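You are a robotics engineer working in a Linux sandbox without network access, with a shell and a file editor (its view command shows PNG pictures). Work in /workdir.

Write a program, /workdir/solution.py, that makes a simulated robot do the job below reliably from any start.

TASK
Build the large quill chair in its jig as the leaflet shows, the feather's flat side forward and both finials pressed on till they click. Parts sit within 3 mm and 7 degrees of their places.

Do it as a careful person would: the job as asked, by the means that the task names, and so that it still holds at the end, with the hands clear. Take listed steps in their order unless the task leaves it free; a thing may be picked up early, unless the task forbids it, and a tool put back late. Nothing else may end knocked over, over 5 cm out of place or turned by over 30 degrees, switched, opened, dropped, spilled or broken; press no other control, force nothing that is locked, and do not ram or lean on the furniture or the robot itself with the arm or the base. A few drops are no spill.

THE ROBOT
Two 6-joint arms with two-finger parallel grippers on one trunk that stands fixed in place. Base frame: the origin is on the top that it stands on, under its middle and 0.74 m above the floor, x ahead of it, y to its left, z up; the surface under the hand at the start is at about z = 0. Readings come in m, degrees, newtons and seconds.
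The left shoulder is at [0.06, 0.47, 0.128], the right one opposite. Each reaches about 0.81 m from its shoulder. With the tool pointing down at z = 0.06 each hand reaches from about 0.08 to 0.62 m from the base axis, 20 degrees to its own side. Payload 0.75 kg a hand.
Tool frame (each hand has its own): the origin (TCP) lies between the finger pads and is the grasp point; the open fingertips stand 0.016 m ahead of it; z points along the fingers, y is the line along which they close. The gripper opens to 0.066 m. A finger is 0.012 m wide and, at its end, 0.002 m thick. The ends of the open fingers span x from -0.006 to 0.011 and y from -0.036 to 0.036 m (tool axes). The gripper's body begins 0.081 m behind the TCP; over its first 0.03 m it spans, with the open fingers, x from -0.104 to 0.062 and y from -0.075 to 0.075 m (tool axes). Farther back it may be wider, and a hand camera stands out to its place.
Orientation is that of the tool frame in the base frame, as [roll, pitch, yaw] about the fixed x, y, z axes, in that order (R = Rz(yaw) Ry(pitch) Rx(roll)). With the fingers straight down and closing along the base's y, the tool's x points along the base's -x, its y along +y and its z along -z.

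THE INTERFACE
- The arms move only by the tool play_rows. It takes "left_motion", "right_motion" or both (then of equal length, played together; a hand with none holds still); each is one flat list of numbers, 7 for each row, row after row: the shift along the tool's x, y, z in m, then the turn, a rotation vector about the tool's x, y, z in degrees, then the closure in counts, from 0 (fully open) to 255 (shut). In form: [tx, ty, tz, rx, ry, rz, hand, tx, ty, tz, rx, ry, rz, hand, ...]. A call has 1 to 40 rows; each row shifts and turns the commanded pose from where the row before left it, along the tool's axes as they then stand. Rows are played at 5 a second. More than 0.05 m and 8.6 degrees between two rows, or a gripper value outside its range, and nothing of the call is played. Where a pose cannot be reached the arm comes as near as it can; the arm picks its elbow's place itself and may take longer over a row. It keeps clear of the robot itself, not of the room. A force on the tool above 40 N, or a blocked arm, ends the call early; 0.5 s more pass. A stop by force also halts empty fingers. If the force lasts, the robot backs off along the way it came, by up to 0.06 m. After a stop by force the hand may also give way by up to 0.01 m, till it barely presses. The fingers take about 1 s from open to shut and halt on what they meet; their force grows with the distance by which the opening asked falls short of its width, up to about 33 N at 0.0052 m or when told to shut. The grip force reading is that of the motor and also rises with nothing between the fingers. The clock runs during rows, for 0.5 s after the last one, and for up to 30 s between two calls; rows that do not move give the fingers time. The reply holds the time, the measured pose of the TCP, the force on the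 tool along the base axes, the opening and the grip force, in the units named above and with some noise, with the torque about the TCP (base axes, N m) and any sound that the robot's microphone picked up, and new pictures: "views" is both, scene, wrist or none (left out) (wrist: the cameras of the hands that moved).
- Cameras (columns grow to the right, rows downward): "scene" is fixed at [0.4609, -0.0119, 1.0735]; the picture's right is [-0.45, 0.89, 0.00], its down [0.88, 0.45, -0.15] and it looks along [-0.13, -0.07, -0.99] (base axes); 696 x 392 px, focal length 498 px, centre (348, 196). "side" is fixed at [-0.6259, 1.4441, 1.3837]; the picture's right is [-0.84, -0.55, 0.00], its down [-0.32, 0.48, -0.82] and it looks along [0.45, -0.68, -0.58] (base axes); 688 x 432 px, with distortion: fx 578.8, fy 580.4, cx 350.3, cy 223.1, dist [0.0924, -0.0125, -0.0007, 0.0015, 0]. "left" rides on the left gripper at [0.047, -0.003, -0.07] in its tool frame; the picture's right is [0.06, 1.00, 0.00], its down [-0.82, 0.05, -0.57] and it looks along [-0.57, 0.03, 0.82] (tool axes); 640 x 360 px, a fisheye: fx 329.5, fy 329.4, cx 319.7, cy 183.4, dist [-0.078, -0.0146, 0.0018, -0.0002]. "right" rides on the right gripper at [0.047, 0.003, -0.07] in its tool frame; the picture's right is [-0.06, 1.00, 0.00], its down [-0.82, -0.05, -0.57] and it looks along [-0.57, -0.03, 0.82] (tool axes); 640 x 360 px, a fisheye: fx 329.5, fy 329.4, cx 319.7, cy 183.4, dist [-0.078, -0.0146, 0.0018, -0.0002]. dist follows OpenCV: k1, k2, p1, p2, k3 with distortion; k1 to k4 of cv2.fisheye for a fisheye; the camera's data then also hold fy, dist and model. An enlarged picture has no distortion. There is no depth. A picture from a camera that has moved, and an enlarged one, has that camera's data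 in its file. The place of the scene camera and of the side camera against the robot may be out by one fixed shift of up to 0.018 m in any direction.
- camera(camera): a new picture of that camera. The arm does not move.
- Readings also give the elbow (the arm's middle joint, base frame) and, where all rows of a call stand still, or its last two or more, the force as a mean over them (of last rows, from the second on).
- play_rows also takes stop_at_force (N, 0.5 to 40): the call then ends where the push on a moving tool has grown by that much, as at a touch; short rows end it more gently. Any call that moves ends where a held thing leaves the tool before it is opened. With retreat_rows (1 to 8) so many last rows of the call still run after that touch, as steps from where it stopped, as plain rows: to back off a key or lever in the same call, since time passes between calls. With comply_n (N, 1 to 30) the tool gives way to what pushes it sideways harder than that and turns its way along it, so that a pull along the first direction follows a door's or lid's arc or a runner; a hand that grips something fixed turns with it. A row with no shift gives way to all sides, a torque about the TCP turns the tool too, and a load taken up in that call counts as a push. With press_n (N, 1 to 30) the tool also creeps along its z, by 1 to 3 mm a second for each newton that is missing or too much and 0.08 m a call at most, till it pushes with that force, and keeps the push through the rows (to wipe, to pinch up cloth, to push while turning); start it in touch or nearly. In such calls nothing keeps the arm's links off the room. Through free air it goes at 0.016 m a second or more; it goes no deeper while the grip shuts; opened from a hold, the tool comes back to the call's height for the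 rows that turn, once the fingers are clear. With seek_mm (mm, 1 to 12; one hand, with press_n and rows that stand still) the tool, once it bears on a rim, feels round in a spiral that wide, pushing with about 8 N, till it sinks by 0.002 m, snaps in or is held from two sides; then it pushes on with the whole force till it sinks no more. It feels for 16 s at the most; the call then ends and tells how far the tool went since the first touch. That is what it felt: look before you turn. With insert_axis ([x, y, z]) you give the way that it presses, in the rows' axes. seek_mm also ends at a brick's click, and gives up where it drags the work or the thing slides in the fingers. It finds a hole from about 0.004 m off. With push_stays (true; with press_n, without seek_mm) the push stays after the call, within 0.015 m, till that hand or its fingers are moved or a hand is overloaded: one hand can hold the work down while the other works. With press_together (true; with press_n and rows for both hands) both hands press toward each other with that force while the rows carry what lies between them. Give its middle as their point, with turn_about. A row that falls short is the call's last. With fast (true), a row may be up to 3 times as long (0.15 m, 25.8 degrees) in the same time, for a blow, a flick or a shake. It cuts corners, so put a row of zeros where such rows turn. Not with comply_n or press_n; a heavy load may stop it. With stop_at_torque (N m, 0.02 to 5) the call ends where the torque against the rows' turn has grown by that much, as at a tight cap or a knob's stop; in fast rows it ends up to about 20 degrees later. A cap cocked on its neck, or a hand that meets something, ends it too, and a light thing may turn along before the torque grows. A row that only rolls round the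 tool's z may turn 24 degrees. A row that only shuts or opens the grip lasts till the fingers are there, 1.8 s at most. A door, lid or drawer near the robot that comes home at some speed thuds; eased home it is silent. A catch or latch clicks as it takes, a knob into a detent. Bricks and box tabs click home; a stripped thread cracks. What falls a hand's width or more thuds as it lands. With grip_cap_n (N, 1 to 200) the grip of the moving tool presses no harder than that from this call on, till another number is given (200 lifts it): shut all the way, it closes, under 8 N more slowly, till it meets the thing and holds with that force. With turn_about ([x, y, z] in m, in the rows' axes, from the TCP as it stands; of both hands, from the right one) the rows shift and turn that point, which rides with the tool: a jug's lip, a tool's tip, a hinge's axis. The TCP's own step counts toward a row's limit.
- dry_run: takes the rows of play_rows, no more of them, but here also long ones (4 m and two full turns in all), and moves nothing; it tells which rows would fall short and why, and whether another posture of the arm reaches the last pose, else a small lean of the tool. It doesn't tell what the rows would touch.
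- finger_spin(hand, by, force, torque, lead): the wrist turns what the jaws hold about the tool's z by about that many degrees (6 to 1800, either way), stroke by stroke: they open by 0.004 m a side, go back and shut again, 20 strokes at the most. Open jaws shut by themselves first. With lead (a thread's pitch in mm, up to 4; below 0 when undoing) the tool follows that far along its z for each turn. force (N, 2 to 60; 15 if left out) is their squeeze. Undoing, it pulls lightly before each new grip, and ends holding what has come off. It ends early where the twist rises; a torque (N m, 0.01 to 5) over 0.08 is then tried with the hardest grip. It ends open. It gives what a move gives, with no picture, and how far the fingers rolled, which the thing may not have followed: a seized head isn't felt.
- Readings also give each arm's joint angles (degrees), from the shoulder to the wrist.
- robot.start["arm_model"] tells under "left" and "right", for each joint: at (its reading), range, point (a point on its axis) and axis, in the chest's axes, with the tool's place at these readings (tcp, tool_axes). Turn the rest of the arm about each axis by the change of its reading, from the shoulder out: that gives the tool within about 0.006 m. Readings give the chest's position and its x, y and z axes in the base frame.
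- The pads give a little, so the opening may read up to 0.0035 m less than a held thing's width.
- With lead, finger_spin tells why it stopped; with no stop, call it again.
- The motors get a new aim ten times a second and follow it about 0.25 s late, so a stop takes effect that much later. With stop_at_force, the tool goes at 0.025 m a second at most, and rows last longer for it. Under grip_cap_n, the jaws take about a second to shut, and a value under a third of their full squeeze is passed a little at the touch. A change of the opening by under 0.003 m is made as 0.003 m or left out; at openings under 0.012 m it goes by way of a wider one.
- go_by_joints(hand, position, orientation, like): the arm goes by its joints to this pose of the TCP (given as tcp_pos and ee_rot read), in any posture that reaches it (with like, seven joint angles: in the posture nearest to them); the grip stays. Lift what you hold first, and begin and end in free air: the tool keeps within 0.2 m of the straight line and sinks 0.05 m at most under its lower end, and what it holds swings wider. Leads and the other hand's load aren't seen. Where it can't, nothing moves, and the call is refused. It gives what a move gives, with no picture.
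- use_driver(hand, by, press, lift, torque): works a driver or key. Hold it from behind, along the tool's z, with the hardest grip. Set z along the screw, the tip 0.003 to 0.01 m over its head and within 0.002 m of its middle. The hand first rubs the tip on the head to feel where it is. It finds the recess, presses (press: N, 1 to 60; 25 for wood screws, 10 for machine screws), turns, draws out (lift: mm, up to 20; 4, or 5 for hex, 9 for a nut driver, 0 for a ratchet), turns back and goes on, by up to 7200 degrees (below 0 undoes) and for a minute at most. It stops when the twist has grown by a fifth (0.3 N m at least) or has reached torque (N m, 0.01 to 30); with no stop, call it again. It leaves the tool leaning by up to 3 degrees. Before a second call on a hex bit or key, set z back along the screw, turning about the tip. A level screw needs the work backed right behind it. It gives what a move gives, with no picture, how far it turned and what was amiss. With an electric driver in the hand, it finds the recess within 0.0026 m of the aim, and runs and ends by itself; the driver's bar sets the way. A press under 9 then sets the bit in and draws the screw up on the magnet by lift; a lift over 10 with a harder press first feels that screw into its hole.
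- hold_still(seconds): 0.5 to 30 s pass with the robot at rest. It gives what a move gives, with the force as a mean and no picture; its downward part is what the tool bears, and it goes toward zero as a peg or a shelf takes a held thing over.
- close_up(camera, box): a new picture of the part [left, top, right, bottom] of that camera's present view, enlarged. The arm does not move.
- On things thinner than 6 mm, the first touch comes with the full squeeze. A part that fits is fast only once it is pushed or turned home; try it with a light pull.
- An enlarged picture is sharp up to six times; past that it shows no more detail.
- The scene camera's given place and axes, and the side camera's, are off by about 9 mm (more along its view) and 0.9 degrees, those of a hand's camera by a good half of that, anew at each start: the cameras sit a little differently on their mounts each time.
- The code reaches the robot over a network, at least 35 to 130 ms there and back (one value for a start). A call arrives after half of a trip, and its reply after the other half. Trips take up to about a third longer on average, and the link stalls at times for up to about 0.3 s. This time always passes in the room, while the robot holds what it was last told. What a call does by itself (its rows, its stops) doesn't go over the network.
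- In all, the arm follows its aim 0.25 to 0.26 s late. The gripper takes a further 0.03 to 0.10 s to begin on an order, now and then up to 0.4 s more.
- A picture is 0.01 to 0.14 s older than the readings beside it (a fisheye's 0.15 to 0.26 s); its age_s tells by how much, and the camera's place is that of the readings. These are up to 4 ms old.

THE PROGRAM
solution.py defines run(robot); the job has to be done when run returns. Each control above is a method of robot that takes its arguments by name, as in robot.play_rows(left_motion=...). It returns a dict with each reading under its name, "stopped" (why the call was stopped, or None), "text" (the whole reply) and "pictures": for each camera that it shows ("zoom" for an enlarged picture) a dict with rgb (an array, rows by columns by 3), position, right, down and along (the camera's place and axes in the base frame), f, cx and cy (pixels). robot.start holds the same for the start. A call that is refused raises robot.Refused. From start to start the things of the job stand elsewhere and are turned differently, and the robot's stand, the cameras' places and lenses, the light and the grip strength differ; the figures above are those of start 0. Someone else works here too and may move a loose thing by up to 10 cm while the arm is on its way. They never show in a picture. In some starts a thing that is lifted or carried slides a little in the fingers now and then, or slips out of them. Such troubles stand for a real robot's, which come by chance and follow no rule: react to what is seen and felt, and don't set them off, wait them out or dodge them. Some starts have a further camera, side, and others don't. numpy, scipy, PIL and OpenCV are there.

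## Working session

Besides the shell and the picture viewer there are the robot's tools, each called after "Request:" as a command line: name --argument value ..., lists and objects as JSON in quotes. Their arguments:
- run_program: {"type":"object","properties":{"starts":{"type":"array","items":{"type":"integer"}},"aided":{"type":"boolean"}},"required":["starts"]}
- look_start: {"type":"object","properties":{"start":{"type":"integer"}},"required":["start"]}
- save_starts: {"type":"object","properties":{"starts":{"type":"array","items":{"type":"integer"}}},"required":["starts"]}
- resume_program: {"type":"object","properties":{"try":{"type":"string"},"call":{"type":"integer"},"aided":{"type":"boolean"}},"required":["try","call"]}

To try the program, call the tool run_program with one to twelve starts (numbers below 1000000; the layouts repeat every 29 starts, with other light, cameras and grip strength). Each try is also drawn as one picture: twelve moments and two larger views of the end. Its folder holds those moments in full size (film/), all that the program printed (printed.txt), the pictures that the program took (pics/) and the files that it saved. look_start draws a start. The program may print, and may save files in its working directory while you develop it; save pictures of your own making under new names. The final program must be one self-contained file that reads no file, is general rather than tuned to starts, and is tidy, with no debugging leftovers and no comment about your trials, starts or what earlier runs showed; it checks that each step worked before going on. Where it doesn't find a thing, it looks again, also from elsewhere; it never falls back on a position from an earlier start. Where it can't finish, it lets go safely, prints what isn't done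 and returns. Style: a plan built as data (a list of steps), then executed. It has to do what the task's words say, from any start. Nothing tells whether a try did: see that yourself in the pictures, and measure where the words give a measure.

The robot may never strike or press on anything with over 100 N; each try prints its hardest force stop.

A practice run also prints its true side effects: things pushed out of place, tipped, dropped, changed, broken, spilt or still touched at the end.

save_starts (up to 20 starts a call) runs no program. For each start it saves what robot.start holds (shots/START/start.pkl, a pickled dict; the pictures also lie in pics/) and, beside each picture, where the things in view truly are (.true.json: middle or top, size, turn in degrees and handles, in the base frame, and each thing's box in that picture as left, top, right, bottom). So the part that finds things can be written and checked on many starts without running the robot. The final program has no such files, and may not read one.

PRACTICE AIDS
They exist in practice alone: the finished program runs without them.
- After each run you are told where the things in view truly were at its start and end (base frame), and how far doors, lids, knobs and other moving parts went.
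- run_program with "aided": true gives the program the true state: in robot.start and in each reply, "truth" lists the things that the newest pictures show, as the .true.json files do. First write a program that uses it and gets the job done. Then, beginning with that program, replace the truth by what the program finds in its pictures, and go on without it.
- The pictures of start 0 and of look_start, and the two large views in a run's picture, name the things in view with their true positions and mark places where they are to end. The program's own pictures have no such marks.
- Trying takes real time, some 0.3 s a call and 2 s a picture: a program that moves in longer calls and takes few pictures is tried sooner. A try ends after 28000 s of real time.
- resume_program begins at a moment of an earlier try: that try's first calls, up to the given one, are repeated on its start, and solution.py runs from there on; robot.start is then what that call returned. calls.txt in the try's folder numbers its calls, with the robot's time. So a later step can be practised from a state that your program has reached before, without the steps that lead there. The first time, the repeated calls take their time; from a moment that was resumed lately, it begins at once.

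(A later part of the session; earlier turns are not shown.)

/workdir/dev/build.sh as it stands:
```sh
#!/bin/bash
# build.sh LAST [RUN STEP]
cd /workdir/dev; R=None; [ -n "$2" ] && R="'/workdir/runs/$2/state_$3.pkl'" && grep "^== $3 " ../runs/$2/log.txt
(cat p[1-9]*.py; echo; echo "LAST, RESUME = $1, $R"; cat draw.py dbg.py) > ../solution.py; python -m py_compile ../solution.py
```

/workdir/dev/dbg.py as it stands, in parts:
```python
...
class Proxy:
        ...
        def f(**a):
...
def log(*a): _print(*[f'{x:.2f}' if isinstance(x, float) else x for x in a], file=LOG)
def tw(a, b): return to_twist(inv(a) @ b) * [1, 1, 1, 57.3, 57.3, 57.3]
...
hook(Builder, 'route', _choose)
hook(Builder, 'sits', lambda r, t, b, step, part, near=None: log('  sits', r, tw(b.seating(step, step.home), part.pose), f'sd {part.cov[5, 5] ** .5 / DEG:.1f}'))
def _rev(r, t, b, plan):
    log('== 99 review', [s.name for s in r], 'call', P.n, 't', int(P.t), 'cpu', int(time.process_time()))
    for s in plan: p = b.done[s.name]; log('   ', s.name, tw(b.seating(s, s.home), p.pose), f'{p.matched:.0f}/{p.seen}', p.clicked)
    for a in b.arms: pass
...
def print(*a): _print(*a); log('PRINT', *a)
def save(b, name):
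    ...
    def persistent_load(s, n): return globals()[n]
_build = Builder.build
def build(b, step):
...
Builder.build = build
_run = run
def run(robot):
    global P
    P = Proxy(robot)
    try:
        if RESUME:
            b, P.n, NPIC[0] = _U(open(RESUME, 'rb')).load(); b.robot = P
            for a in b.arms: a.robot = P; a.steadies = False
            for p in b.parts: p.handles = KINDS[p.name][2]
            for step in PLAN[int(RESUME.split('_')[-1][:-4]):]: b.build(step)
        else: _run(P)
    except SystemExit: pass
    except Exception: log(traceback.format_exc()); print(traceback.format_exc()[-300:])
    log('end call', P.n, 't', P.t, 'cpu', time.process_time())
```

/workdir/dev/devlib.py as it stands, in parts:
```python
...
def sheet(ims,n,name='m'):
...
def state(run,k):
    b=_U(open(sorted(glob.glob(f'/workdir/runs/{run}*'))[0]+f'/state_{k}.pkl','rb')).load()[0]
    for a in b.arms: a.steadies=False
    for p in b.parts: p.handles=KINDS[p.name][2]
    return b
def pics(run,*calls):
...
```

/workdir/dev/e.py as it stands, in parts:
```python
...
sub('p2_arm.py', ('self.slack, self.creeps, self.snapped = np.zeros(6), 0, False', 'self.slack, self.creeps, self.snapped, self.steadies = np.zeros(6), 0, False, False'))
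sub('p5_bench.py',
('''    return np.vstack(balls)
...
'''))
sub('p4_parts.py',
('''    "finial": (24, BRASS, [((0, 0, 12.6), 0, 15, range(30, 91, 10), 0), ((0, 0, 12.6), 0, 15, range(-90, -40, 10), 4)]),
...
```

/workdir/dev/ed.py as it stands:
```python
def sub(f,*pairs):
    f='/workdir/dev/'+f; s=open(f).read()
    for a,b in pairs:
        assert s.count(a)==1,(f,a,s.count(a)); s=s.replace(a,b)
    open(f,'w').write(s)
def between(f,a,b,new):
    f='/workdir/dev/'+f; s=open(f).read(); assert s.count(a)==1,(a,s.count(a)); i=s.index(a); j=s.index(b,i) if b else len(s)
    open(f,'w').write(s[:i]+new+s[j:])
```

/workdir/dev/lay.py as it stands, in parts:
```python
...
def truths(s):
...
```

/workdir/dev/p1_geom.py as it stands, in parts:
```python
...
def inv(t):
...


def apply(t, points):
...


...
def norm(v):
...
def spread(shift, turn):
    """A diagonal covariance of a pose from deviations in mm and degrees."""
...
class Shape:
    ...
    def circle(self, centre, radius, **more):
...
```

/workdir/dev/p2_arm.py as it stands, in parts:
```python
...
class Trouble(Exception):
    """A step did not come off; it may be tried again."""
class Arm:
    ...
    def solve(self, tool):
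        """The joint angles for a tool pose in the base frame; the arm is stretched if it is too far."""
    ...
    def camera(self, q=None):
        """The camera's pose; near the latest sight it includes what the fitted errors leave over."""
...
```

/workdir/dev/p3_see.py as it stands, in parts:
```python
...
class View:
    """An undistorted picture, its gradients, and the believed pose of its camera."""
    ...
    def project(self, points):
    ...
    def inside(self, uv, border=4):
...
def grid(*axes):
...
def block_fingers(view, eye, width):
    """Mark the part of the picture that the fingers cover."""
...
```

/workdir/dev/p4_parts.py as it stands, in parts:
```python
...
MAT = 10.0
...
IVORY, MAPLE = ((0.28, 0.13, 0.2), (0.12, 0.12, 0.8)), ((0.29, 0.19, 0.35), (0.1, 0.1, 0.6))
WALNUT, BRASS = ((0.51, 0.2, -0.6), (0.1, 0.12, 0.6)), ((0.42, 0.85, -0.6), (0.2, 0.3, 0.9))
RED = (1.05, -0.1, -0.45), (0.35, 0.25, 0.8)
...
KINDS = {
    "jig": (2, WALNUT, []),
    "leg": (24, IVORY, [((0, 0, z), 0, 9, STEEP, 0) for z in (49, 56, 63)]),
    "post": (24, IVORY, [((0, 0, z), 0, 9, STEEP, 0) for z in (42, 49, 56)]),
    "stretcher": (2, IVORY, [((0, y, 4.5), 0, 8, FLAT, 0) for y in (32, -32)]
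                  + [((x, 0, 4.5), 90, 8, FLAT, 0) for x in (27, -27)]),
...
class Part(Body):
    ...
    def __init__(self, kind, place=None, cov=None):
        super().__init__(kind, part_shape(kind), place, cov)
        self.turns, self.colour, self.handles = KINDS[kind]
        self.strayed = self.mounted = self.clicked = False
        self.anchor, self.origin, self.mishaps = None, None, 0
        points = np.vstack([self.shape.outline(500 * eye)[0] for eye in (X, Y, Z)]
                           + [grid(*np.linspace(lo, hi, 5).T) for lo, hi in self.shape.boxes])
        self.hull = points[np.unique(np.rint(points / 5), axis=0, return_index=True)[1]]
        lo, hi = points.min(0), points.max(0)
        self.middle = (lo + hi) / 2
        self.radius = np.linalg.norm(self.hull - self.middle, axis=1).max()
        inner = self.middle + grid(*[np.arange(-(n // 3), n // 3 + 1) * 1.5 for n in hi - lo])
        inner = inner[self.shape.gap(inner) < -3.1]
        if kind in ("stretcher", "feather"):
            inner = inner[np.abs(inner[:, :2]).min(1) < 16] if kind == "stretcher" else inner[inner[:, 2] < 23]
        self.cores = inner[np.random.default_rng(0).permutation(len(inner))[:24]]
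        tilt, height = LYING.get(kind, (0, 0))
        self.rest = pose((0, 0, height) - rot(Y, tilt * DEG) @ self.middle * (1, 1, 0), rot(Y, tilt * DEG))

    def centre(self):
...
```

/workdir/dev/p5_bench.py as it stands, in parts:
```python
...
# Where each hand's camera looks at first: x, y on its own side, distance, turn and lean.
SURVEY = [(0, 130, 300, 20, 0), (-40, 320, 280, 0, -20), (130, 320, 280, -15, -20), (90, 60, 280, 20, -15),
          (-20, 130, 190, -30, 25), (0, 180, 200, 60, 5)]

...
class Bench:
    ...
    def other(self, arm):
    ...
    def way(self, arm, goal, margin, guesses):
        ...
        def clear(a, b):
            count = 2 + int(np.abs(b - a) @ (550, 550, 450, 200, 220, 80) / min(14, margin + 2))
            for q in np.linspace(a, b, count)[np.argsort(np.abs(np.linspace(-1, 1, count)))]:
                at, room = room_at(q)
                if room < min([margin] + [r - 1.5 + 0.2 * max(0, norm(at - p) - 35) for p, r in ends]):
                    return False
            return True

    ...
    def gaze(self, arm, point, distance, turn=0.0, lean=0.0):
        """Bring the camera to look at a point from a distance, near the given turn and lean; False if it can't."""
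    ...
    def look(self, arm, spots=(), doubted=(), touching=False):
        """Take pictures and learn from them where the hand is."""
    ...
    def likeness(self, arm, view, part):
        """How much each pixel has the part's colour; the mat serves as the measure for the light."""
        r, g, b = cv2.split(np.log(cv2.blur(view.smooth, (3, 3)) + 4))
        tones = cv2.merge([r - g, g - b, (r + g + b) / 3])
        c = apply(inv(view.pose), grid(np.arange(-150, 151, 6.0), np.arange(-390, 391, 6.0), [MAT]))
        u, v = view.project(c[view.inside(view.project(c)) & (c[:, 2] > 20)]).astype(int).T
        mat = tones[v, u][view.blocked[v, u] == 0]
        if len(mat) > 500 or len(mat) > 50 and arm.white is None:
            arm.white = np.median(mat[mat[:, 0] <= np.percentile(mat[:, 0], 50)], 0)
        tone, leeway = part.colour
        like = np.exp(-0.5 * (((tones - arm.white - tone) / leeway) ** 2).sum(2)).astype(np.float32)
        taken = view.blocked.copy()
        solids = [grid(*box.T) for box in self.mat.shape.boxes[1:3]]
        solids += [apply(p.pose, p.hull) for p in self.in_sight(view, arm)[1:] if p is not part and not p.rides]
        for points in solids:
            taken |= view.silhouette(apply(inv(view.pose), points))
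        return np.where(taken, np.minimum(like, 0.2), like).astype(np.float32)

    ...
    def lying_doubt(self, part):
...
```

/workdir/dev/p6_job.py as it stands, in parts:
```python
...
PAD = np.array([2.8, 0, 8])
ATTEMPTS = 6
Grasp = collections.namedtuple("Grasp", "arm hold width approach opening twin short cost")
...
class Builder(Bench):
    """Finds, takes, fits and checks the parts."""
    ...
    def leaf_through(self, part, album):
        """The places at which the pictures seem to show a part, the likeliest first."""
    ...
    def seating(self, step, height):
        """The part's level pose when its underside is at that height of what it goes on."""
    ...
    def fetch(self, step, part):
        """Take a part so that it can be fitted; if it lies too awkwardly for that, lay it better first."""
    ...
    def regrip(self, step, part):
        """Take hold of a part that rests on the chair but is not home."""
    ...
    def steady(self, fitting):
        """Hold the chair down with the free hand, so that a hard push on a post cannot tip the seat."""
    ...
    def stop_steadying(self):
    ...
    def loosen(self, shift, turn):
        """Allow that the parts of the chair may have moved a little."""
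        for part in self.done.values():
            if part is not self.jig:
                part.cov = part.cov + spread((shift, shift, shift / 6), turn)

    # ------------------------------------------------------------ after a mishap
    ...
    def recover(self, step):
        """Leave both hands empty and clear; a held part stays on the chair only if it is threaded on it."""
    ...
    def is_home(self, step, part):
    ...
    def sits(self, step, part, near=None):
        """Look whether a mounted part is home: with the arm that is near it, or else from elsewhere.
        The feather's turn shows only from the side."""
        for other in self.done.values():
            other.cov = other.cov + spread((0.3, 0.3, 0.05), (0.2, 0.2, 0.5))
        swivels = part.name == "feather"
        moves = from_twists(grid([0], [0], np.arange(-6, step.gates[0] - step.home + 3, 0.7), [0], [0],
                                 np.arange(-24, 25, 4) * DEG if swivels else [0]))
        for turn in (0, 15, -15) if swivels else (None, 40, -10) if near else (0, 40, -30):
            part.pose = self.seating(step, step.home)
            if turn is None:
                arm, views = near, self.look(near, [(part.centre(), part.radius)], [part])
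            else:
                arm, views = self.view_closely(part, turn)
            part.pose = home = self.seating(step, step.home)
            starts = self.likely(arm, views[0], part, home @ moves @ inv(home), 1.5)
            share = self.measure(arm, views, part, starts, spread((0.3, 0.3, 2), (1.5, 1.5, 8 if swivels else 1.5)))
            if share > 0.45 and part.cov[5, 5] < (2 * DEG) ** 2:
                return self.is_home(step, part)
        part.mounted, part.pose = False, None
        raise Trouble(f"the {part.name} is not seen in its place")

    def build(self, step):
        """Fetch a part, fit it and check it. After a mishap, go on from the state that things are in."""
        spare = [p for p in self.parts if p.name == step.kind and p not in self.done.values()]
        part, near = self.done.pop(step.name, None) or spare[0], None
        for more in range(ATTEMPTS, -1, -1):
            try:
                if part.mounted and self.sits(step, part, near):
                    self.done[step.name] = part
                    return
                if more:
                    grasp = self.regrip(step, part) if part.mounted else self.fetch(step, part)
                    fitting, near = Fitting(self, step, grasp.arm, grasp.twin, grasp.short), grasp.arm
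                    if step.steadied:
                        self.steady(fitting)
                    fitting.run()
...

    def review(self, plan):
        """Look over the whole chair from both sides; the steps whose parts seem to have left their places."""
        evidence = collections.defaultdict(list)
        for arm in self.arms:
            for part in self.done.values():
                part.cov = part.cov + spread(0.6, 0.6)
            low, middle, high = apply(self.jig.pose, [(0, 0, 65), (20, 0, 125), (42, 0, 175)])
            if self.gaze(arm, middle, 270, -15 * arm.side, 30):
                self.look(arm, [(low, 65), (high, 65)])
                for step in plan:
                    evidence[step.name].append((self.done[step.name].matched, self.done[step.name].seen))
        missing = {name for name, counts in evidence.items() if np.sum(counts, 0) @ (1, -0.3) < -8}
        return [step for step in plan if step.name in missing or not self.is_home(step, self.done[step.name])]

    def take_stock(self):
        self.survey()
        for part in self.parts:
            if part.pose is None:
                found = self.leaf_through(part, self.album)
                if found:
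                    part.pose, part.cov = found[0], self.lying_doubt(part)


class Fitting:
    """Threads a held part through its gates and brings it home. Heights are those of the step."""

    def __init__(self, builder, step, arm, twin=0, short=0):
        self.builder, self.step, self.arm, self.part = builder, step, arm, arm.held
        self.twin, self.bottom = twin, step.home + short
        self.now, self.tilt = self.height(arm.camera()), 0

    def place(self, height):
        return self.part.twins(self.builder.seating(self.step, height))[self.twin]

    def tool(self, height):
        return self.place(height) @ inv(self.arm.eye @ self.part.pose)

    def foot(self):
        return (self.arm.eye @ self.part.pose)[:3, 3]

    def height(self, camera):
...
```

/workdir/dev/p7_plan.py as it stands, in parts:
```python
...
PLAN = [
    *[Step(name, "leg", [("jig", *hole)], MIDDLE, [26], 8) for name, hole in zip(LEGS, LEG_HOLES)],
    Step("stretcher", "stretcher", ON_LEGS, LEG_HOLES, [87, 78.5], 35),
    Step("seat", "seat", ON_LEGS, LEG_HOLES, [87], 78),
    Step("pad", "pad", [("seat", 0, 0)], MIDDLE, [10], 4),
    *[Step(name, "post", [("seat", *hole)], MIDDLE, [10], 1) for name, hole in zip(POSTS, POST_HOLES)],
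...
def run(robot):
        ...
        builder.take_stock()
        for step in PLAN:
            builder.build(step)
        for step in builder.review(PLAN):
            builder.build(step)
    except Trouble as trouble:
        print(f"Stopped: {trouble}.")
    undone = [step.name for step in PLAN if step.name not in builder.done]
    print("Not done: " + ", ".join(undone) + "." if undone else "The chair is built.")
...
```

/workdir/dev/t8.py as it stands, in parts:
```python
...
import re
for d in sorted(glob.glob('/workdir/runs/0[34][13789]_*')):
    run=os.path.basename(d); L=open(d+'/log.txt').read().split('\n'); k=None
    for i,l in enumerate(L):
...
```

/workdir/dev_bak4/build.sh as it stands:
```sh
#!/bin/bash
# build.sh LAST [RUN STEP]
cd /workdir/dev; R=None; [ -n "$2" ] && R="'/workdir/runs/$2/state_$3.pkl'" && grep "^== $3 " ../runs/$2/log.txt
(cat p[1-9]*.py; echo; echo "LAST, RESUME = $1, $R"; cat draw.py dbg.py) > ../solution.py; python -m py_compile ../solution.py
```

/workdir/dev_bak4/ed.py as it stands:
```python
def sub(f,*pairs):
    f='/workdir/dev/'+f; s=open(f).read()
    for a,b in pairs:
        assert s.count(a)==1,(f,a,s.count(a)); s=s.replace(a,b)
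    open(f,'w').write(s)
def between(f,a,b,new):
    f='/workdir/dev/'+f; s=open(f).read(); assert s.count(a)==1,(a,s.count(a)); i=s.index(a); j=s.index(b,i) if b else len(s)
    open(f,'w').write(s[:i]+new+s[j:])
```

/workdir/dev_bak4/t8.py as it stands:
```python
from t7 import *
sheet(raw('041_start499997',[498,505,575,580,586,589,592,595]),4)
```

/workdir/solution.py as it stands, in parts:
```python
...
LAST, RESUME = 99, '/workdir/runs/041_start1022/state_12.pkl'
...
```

```bash
cd /workdir/dev; sed -i "s#0\[34\]\[13789\]_\*'))#0*/log.txt'))[-16:]#; s#    run=os.path.basename(d);#    d=d[:-8]; run=os.path.basename(d);#" t8.py; python t8.py
```

```text
038_start30 12 mat   [ 0.25  0.34 -0.87] [0.5  1.12 0.58] ring [ 0.02  0.13 -0.27]
038_start53 12 mat   [ 0.44  0.82 -1.34] [ 0.57  1.4  -0.14] ring [ 0.04 -0.   -0.36]
038_start61 12 mat   [ 0.48  0.98 -1.01] [ 0.55  1.31 -0.49] ring [ 0.02  0.01 -0.27]
039_start30 0 mat   [ 0.25  0.3  -0.55] [0.52 1.06 0.87] ring [0.04 0.08 0.04]
039_start30 1 mat   [ 0.46  0.85 -1.09] [ 0.57  1.38 -0.24] ring [ 0.02  0.05 -0.64]
041_start1022 12 mat   [ 0.42  0.76 -0.98] [0.54 1.23 0.02] ring [ 0.04  0.   -0.35]
041_start1022 13 table [ 0.51  1.12 -1.32] [ 0.62  1.44 -0.79] ring [ 0.4   0.3  -0.29]
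041_start1022 13 table [ 0.45  0.73 -0.87] [ 0.52  1.13 -0.11] ring [ 0.39  0.22 -0.44]
041_start1022 13 table [ 0.46  0.78 -0.83] [ 0.51  1.06 -0.23] ring [ 0.38  0.24 -0.59]
041_start1022 13 mat   [ 0.35  0.53 -0.8 ] [0.49 1.05 0.11] ring [ 0.36  0.21 -0.39]
041_start20031 12 mat   [ 0.36  0.58 -0.88] [0.52 1.13 0.29] ring [ 0.03  0.01 -0.3 ]
041_start20031 13 mat   [ 0.46  0.81 -0.94] [0.57 1.27 0.01] ring [ 0.03  0.01 -0.37]
041_start20031 13 table [ 0.47  0.58 -1.15] [ 0.55  1.23 -0.45] ring [ 0.37  0.16 -0.59]
041_start20031 13 table [ 0.5   0.65 -1.12] [ 0.54  1.22 -0.54] ring [ 0.38  0.19 -0.66]
041_start20031 13 table [ 0.49  0.61 -1.13] [ 0.55  1.24 -0.49] ring [ 0.38  0.21 -0.7 ]
041_start499997 12 mat   [ 0.39  0.59 -0.85] [0.55 1.28 0.12] ring [ 0.03  0.   -0.29]
041_start499997 13 mat   [ 0.46  0.82 -0.9 ] [ 0.58  1.32 -0.06] ring [ 0.05  0.03 -0.36]
041_start499997 13 mat   [ 0.45  0.8  -0.97] [ 0.52  1.12 -0.21] ring [ 0.07  0.11 -0.97]
041_start499997 13 mat   [ 0.37  0.52 -0.97] [0.52 1.13 0.21] ring [ 0.06  0.03 -0.3 ]
041_start499997 13 mat   [ 0.41  0.72 -1.14] [0.54 1.22 0.  ] ring [ 0.04 -0.01 -0.27]
041_start500013 12 mat   [ 0.53  1.09 -1.48] [ 0.58  1.38 -0.93] ring [ 0.03 -0.01 -0.31]
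041_start500013 13 table [ 0.35  0.56 -1.06] [0.57 1.41 0.31] ring [ 0.4   0.28 -0.09]
041_start500013 13 table [ 0.36  0.55 -1.02] [0.59 1.39 0.32] ring [ 0.39  0.26 -0.05]
041_start500013 13 table [ 0.35  0.52 -1.09] [0.58 1.34 0.26] ring [ 0.39  0.26 -0.09]
041_start500013 13 table [ 0.32  0.44 -1.05] [0.56 1.38 0.32] ring [ 0.39  0.26 -0.06]
041_start500013 13 table [ 0.34  0.54 -1.02] [0.58 1.38 0.35] ring [ 0.39  0.26 -0.05]
041_start500013 13 table [ 0.34  0.53 -0.94] [0.58 1.35 0.39] ring [0.38 0.26 0.01]
043_start1022 12 mat   [ 0.42  0.76 -0.88] [ 0.54  1.17 -0.05] ring [ 0.04  0.   -0.33]
043_start1022 13 table [ 0.51  1.07 -1.36] [ 0.61  1.44 -0.8 ] ring [ 0.4   0.28 -0.33]
```

```bash
cd /workdir/dev; cat t1.py t2.py lay.py; python - <<'EOF'
from ed import *
sub('p4_parts.py', ("((0.42, 0.85, -0.6), (0.2, 0.3, 0.9))", "((0.5, 0.95, -0.6), (0.17, 0.35, 0.9))"))
sub('p5_bench.py', ("        like = np.exp(-0.5 * (((tones - arm.white - tone) / leeway) ** 2).sum(2)).astype(np.float32)\n",
"        tones = np.minimum(tones - arm.white, (np.inf, BRASS[0][1], np.inf))\n        like = np.exp(-0.5 * (((tones - tone) / leeway) ** 2).sum(2)).astype(np.float32)\n"))
EOF
```

```text
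exec(open('devlib.py').read())
for run in ('037_start0','037_start4','037_start7'):
    b=state(run,10); arm=b.arms[1]; part=[p for p in b.parts if p.name=='feather'][0]; step=PLAN[10]
    t=time.time(); g=b.choose(part,b.seating(step,9),b.seating(step,0)); print(run,g.arm.hand,time.time()-t)
    T=arm.tool(); t=time.time()
    print(' start up',[round(b.clearance(arm,lifted(T,h),arm.width),1) for h in range(0,120,10)], (time.time()-t)/12)
    print(' start back',[round(b.clearance(arm,backed(T,h),arm.width),1) for h in range(0,120,10)])
    T=backed(part.pose@g.hold,35)
    print(' goal up',[round(b.clearance(arm,lifted(T,h),24),1) for h in range(0,120,10)],[arm.reaches(lifted(T,h)) for h in range(0,120,20)])
    print(' goal back',[round(b.clearance(arm,backed(T,h),24),1) for h in range(0,120,10)],[arm.reaches(backed(T,h)) for h in range(0,120,20)])
exec(open('devlib.py').read())
for run in ('037_start0','037_start4','037_start7','037_start18'):
  for k in (9,10):
    try: b=state(run,k)
    except Exception: continue
    print(run,k,*[f"{n}: {b.done[n].pose[:3,3].round(1)} ax {(b.done[n].pose[:2,2]/DEG).round(1)}" for n in ('seat','left post','right post')], 'yaw',round(yaw_of(b.done['seat'].pose)/DEG,1), round(yaw_of(b.seating(PLAN[9],133))/DEG,1))
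import json,glob
def truths(s):
    T={}
    for f in sorted(glob.glob(f'/workdir/shots/{s}/pics/*.true.json')):
        d=json.load(open(f))
        for t in (d if isinstance(d,list) else d.get('things',[])): T[(t['name'],tuple(t['centre']))]=t
    y0=[t['centre'][1] for t in T.values() if 'jig' in t['name'] or 'board' in t['name']]
    return list(T.values()), (y0[0] if y0 else -0.13)
if __name__=='__main__':
  for s in range(11,29):
    T,y0=truths(s)
    print(s,int(y0*1000),*[f"{k}({t['centre'][0]*1000-360:.0f},{(t['centre'][1]-y0)*1000:.0f},{t['centre'][2]*1000:.0f}|{t['yaw']:.0f},{t['tilt']})" for k,n in (('S','seat frame'),('C','crest'),('P','pad'),('F','finial')) for t in T if n in t['name']])
```

```bash
cd /workdir/dev; cat > t9.py <<'EOF'
exec(open('devlib.py').read())
from lay import truths
import re
def album(run):
    b=state(run,0); d=glob.glob(f'/workdir/runs/{run}')[0]; n0=int(re.search(r'== 0 .* call (\d+)',open(d+'/log.txt').read())[1])
    C=[int(l.split()[0]) for l in open(d+'/calls.txt') if 'close_up' in l and int(l.split()[0])<=n0][4:]
    for p in b.parts[7:]: p.pose=None
    b.album=[]
    for p in pics(run,*C):
        v=View(p); qs=[(min(np.abs(a.solve(v.given@inv(a.mount))-s[0]).max() for s in a.sights),i) for i,a in enumerate(b.arms)]
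        e,i=min(qs); arm=b.arms[i]
        if e<1e-3:
            q=arm.solve(v.given@inv(arm.mount)); s=min(arm.sights,key=lambda s:np.abs(s[0]-q).max()); b.album.append((arm,p,s[1]))
    return b
if __name__=='__main__':
  for run in sys.argv[1:]:
    b=album(run); s=int(run.split('start')[1]); T,y0=truths(s%29); out=[]
    for a in b.arms: a.white=None
    for part in b.parts[7:]:
        sc=[]; o=b.spot
        def sp(*a): r=o(*a); sc.append(r[0]); return r
        b.spot=sp; f=b.leaf_through(part,b.album); del b.spot
        if not f: out.append(f'{part.name} NONE {max(sc):.2f}'); continue
        part.pose,part.cov=f[0],b.lying_doubt(part)
        e=min([norm((np.array(t['centre'])*1000-(360,y0*1000,0)-part.centre())[:2]) for t in T if {'rail':'back rail','seat':'seat frame'}.get(part.name,part.name) in t['name']]+[999])
        out.append(f'{part.name} {max(sc):.2f} e{e:.0f}'+(f' {part.centre().round()}' if e>12 else ''))
    print(run,len(b.album),*out,sep=' | ',flush=True)
EOF
(python t9.py 041_start1022 041_start499997 038_start30 038_start53 037_start1 037_start2 > o1.txt &  python t9.py 041_start20031 041_start500013 038_start37 038_start61 037_start18 037_start7 > o2.txt; wait); cat o1.txt o2.txt
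```

```text
041_start1022 | 12 | stretcher 0.81 e0 | seat 0.74 e0 | pad 0.98 e0 | rail 0.90 e1 | crest 0.88 e0 | finial 0.80 e0 | finial 0.71 e4
041_start499997 | 12 | stretcher 0.80 e0 | seat 0.80 e0 | pad 0.95 e1 | rail 0.83 e0 | crest 0.79 e0 | finial 0.82 e0 | finial NONE 0.36
038_start30 | 12 | stretcher 0.84 e0 | seat 0.79 e1 | pad 0.96 e0 | rail 0.81 e0 | crest 0.80 e0 | finial 0.62 e6 | finial 0.62 e1
038_start53 | 12 | stretcher 0.83 e0 | seat 0.81 e1 | pad 0.98 e0 | rail 0.82 e0 | crest 0.80 e1 | finial 0.70 e1 | finial 0.70 e3
041_start20031 | 12 | stretcher 0.84 e0 | seat 0.84 e1 | pad 0.87 e2 | rail 0.82 e0 | crest 0.83 e0 | finial 0.79 e0 | finial 0.76 e1
041_start500013 | 12 | stretcher 0.80 e0 | seat 0.80 e0 | pad 0.98 e0 | rail 0.81 e0 | crest 0.82 e0 | finial 0.69 e3 | finial 0.74 e4
038_start37 | 12 | stretcher 0.84 e0 | seat 0.78 e0 | pad 0.93 e2 | rail 0.88 e1 | crest 0.77 e0 | finial 0.57 e4 | finial NONE 0.38
038_start61 | 12 | stretcher 0.83 e0 | seat 0.71 e0 | pad 0.97 e0 | rail 0.90 e1 | crest 0.85 e0 | finial 0.81 e1 | finial NONE 0.33Traceback (most recent call last):
  File "/workdir/dev/t9.py", line 22, in <module>
    b.spot=sp; f=b.leaf_through(part,b.album); del b.spot
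                 ~~~~~~~~~~~~~~^^^^^^^^^^^^^^
  File "/workdir/dev/p6_job.py", line 40, in leaf_through
    found.append(self.spot(arm, [view], part, ground))
                 ~~~~~~~~~^^^^^^^^^^^^^^^^^^^^^^^^^^^
  File "/workdir/dev/t9.py", line 21, in sp
    def sp(*a): r=o(*a); sc.append(r[0]); return r
                  ~^^^^
  File "/workdir/dev/p5_bench.py", line 338, in spot
    lying = flat(0, 0, 0, yaw) @ part.rest
                                 ^^^^^^^^^
AttributeError: 'Part' object has no attribute 'rest'
Traceback (most recent call last):
  File "/workdir/dev/t9.py", line 22, in <module>
    b.spot=sp; f=b.leaf_through(part,b.album); del b.spot
                 ~~~~~~~~~~~~~~^^^^^^^^^^^^^^
  File "/workdir/dev/p6_job.py", line 40, in leaf_through
    found.append(self.spot(arm, [view], part, ground))
                 ~~~~~~~~~^^^^^^^^^^^^^^^^^^^^^^^^^^^
  File "/workdir/dev/t9.py", line 21, in sp
    def sp(*a): r=o(*a); sc.append(r[0]); return r
                  ~^^^^
  File "/workdir/dev/p5_bench.py", line 338, in spot
    lying = flat(0, 0, 0, yaw) @ part.rest
                                 ^^^^^^^^^
AttributeError: 'Part' object has no attribute 'rest'
```

```bash
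cd /workdir/dev; cat > t10.py <<'EOF'
from t9 import *
ims=[]
for run in ('041_start499997','038_start61','038_start30'):
    b=album(run); G=grid(np.arange(-300,270,3.),np.arange(-560,560,3.),[14]); n=np.zeros(len(G))
    for arm,p,place in b.album:
        v=View(p,place); block_fingers(v,arm.eye,66); c=apply(inv(place),G); uv=v.project(c); ok=v.inside(uv,12)&(c[:,2]<480)&(c[:,2]>30)
        u,w=uv[ok].astype(int).T; k=np.flatnonzero(ok)[v.blocked[w,u]==0]; n[k]+=1
    im=cv2.applyColorMap((np.minimum(n,4)*60).astype(np.uint8).reshape(190,374),cv2.COLORMAP_VIRIDIS); im=cv2.resize(im,None,fx=2,fy=2,interpolation=0)
    P=lambda x,y:(int((y+560)/1.5),int((x+300)/1.5))
    cv2.rectangle(im,P(-160,-400),P(160,400),(255,255,255),1)
    for s in range(29):
        T,y0=truths(s)
        for t in T:
            for k,col in (('finial',(0,0,255)),('pad',(255,0,255)),('crest',(0,0,0)),('seat frame',(255,255,255))):
                if k in t['name']: cv2.circle(im,P(t['centre'][0]*1000-360,(t['centre'][1]-y0)*1000),3,col,-1)
    ims.append(im[::-1,::-1])
sheet(ims,1)
EOF
python t10.py
```

```text
(no output)
```

View /workdir/pics/m.png

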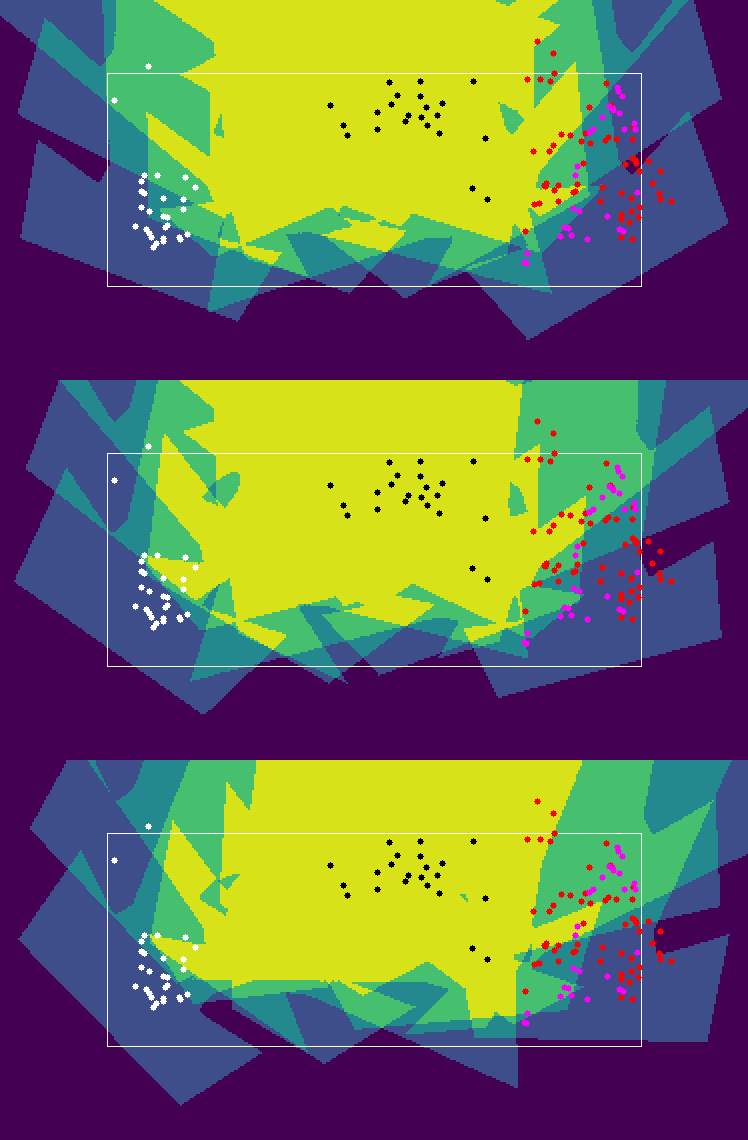

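```bash
cd /workdir/dev; cat > t10.py <<'EOF'
from t9 import *
B=[album(r) for r in ('041_start499997','038_start61','038_start30')]
G=grid(np.arange(-150,130,6.),np.arange(250,470,6.),[14])
def cover(arm,p,place):
    g=G*(1,arm.side,1); v=View(p,place); block_fingers(v,arm.eye,66); c=apply(inv(place),g); uv=v.project(c); ok=v.inside(uv,15)&(c[:,2]<400)&(c[:,2]>30)
    u,w=uv[ok].astype(int).T; k=np.flatnonzero(ok)[v.blocked[w,u]==0]; n=np.zeros(len(g)); n[k]=1; return n
base={(i,a.hand):sum(cover(*e) for e in b.album if e[0] is a) for i,b in enumerate(B) for a in b.arms}
print({k:((n==0).mean().round(2),(n<2).mean().round(2)) for k,n in base.items()})
res=[]
for c in grid((-60,-20,20),(350,390),(260,300),(-40,-20,20),(-25,-10)):
    out=[]
    for i,b in enumerate(B):
        b.make_way=lambda a:None; b.travel=lambda a,q:setattr(a,'q',q)
        for a in b.arms:
            a.closure=0; n=base[i,a.hand]
            if b.gaze(a,np.array([c[0],c[1]*a.side,MAT]),c[2],c[3]*a.side,c[4]): n=n+cover(a,b.album[0][1],a.camera())
            out.append(((n==0).mean(),(n<2).mean()))
    res.append((np.mean(out,0)@(3,1),c,np.array(out).T))
for r in sorted(res,key=lambda r:r[0])[:6]: print(round(r[0],2),r[1],r[2][0],r[2][1])
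EOF
python t10.py
```

```text
{(0, 'left'): (np.float64(0.08), np.float64(0.59)), (0, 'right'): (np.float64(0.05), np.float64(0.67)), (1, 'left'): (np.float64(0.06), np.float64(0.63)), (1, 'right'): (np.float64(0.08), np.float64(0.6)), (2, 'left'): (np.float64(0.07), np.float64(0.65)), (2, 'right'): (np.float64(0.05), np.float64(0.51))}
0.07 [-60 390 300  20 -25] [0. 0. 0. 0. 0. 0.] [0.08 0.05 0.06 0.08 0.08 0.05]
0.07 [-60 390 300  20 -10] [0.   0.   0.   0.   0.   0.01] [0.08 0.05 0.06 0.08 0.08 0.06]
0.08 [-60 390 260  20 -25] [0.   0.   0.   0.   0.   0.01] [0.08 0.06 0.06 0.09 0.09 0.07]
0.08 [-60 390 260  20 -10] [0.   0.   0.   0.   0.   0.01] [0.08 0.05 0.06 0.09 0.09 0.08]
0.09 [-20 390 300  20 -25] [0.   0.   0.   0.   0.01 0.01] [0.1  0.06 0.06 0.11 0.07 0.08]
0.1 [-60 350 300  20 -10] [0.   0.   0.   0.   0.01 0.  ] [0.09 0.11 0.1  0.09 0.13 0.06]
```

```bash
cd /workdir/dev; cat > e.py <<'EOF'
from ed import *
sub('p5_bench.py', ('''SURVEY = [(0, 130, 300, 20, 0), (-40, 320, 280, 0, -20), (130, 320, 280, -15, -20), (90, 60, 280, 20, -15),
          (-20, 130, 190, -30, 25), (0, 180, 200, 60, 5)]''', '''SURVEY = [(0, 130, 300, 20, 0), (-40, 320, 280, 0, -20), (-60, 390, 300, 20, -20), (130, 320, 280, -15, -20),
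          (90, 60, 280, 20, -15), (-20, 130, 190, -30, 25), (0, 180, 200, 60, 5)]'''))
between('p6_job.py', '    def build(self, step):', '    def take_stock(self):', '''    def review(self, plan):
        """Look the chair over from both sides; the steps whose parts have left their places are no longer done.
        A part is taken to be in place as long as a later one that rests on it, or shuts it in, is."""
        steps, evidence = [step for step in plan if step.name in self.done], collections.Counter()
        low, middle, high = apply(self.jig.pose, [(0, 0, 65), (20, 0, 125), (42, 0, 175)])
        for arm in self.arms if steps else ():
            self.loosen(0.6, 0.6)
            if self.gaze(arm, middle, 270, -15 * arm.side, 30):
                self.look(arm, [(low, 65), (high, 65)])
                for name, part in self.done.items():
                    evidence[name] += part.matched - 0.3 * part.seen
        kept, lost = [], []
        for step in reversed(steps):
            part = self.done[step.name]
            shut_in = any(later.onto == step.onto or step.name in [name for name, _, _ in later.onto] for later in kept)
            if shut_in or evidence[step.name] > -8 and self.is_home(step, part) or self.sits(step, part):
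                kept.append(step)
            else:
                lost.append(step)
                del self.done[step.name]
        if len(lost) > 3:
            raise Trouble("the chair has come apart")
        return lost

    def perform(self, step, part):
        """Fetch a part, or take hold of it again on the chair, and fit it; True if it is then seen to be home."""
        if part.mounted and self.sits(step, part):
            return True
        grasp = self.regrip(step, part) if part.mounted else self.fetch(step, part)
        fitting = Fitting(self, step, grasp.arm, grasp.twin, grasp.short)
        if step.steadied:
            self.steady(fitting)
        fitting.run()
        self.stop_steadying()
        return self.sits(step, part, grasp.arm)

    def build(self, plan):
        """Do the first step that is not done, till none is left and the whole chair looks right."""
        while self.undone(plan) or self.review(plan):
            step = self.undone(plan)[0]
            alike = [s for s in plan if s.kind == step.kind]
            part = [p for p in self.parts if p.name == step.kind][alike.index(step)]
            part.tries += 1
            if part.tries > ATTEMPTS:
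                raise Trouble(f"the {step.name} could not be fitted")
            try:
                if self.perform(step, part):
                    self.done[step.name] = part
            except Trouble as trouble:
                print(f"{step.name}: {trouble}")
                part.mishaps += 1
                self.recover(step)
                self.review(plan)

    def undone(self, plan):
        return [step for step in plan if step.name not in self.done]

''')
sub('p6_job.py', ('''        for other in self.done.values():
            other.cov = other.cov + spread((0.3, 0.3, 0.05), (0.2, 0.2, 0.5))
''', '''        self.loosen(0.3, (0.2, 0.2, 0.5))
'''),
('''        raise Trouble(f"the {part.name} is not seen in its place")
''', '''        return False
'''),
('''        The feather's turn shows only from the side."""''', '''        The feather's turn shows only from the side. A part that is not seen there counts as loose again."""'''),
('ATTEMPTS = 6', 'ATTEMPTS = 8'),
('''        for part in self.done.values():
            if part is not self.jig:
                part.cov = part.cov + spread((shift, shift, shift / 6), turn)
''', '''        for part in self.done.values():
            part.cov = part.cov + spread((shift, shift, shift / 6), turn)
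'''))
sub('p4_parts.py', ('self.anchor, self.origin, self.mishaps = None, None, 0', 'self.anchor, self.origin, self.tries, self.mishaps = None, None, 0, 0'))
sub('p7_plan.py', ('''        for step in PLAN:
            builder.build(step)
        for step in builder.review(PLAN):
            builder.build(step)
''', '''        builder.build(PLAN)
'''), ('[step.name for step in PLAN if step.name not in builder.done]', '[step.name for step in builder.undone(PLAN)]'))
between('dbg.py', '_build = Builder.build', '_run = run', '''_perform = Builder.perform
def perform(b, step, part):
    k = PLAN.index(step)
    if part.tries == 1: part.tries = 0; save(b, k); part.tries = 1
    log(f'== {k} {step.name} call {P.n} t {P.t:.0f} cpu {time.process_time():.0f}')
    if k > LAST: raise SystemExit
    return _perform(b, step, part)
Builder.perform = perform
''')
sub('dbg.py', ("            for step in PLAN[int(RESUME.split('_')[-1][:-4]):]: b.build(step)\n        else: _run(P)", "            for p in b.parts: p.tries, p.colour = 0, KINDS[p.name][1]\n            global Builder_\n            Builder.take_stock = lambda s: None; Builder.__init__ = lambda s, r: s.__dict__.update(b.__dict__)\n        _run(P)"),
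("for s in plan: p = b.done[s.name]; log('   ', s.name, tw(b.seating(s, s.home), p.pose), f'{p.matched:.0f}/{p.seen}', p.clicked)", "for s in [s for s in plan if s.name in b.done]: p = b.done[s.name]; log('   ', s.name, tw(b.seating(s, s.home), p.pose), f'{p.matched:.0f}/{p.seen}', p.clicked)"),
("log('  sits', r, tw(b.seating(step, step.home), part.pose), f'sd", "log('  sits', r, 'UNSEEN' if part.pose is None else tw(b.seating(step, step.home), part.pose), f'sd"))
sub('devlib.py', ("p.handles=KINDS[p.name][2]", "p.handles,p.colour=KINDS[p.name][2],KINDS[p.name][1]"))
EOF
python e.py; grep -n "def sits" -A24 p6_job.py; ./build.sh 99; sed -i 's/regrip|/regrip|sits False|review \\[.[a-z]|/' sum.sh; cat sum.sh
```

```text
417:    def sits(self, step, part, near=None):
418-        """Look whether a mounted part is home: with the arm that is near it, or else from elsewhere.
419-        The feather's turn shows only from the side. A part that is not seen there counts as loose again."""
420-        self.loosen(0.3, (0.2, 0.2, 0.5))
421-        swivels = part.name == "feather"
422-        moves = from_twists(grid([0], [0], np.arange(-6, step.gates[0] - step.home + 3, 0.7), [0], [0],
423-                                 np.arange(-24, 25, 4) * DEG if swivels else [0]))
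424-        for turn in (0, 15, -15) if swivels else (None, 40, -10) if near else (0, 40, -30):
425-            part.pose = self.seating(step, step.home)
426-            if turn is None:
427-                arm, views = near, self.look(near, [(part.centre(), part.radius)], [part])
428-            else:
429-                arm, views = self.view_closely(part, turn)
430-            part.pose = home = self.seating(step, step.home)
431-            starts = self.likely(arm, views[0], part, home @ moves @ inv(home), 1.5)
432-            share = self.measure(arm, views, part, starts, spread((0.3, 0.3, 2), (1.5, 1.5, 8 if swivels else 1.5)))
433-            if share > 0.45 and part.cov[5, 5] < (2 * DEG) ** 2:
434-                return self.is_home(step, part)
435-        part.mounted, part.pose = False, None
436-        return False
437-
438-    def review(self, plan):
439-        """Look the chair over from both sides; the steps whose parts have left their places are no longer done.
440-        A part is taken to be in place as long as a later one that rests on it, or shuts it in, is."""
441-        steps, evidence = [step for step in plan if step.name in self.done], collections.Counter()
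for r in ../runs/$1*; do echo "$(basename $r): $(grep '^==' $r/log.txt | awk '{printf "%s:%s ",$2,$(NF-2)}') $(grep 'end call' $r/log.txt)"; grep -nE "PRINT|regrip|sits False|review \[.[a-z]|^[A-Za-z<>_.]*(Error|Trouble)|!!|FAIL|choose none" $r/log.txt | cut -c1-150 | head -${2:-8}; done
```

```bash
cd /workdir/dev; python - <<'EOF'
from ed import *
sub('p6_job.py', ('''        return self.sits(step, part, grasp.arm)
''', '''        home = self.sits(step, part, grasp.arm)
        if not part.mounted:
            raise Trouble(f"the {part.name} is not seen in its place")
        return home
'''))
EOF
./build.sh 99
```

```text
(no output)
```

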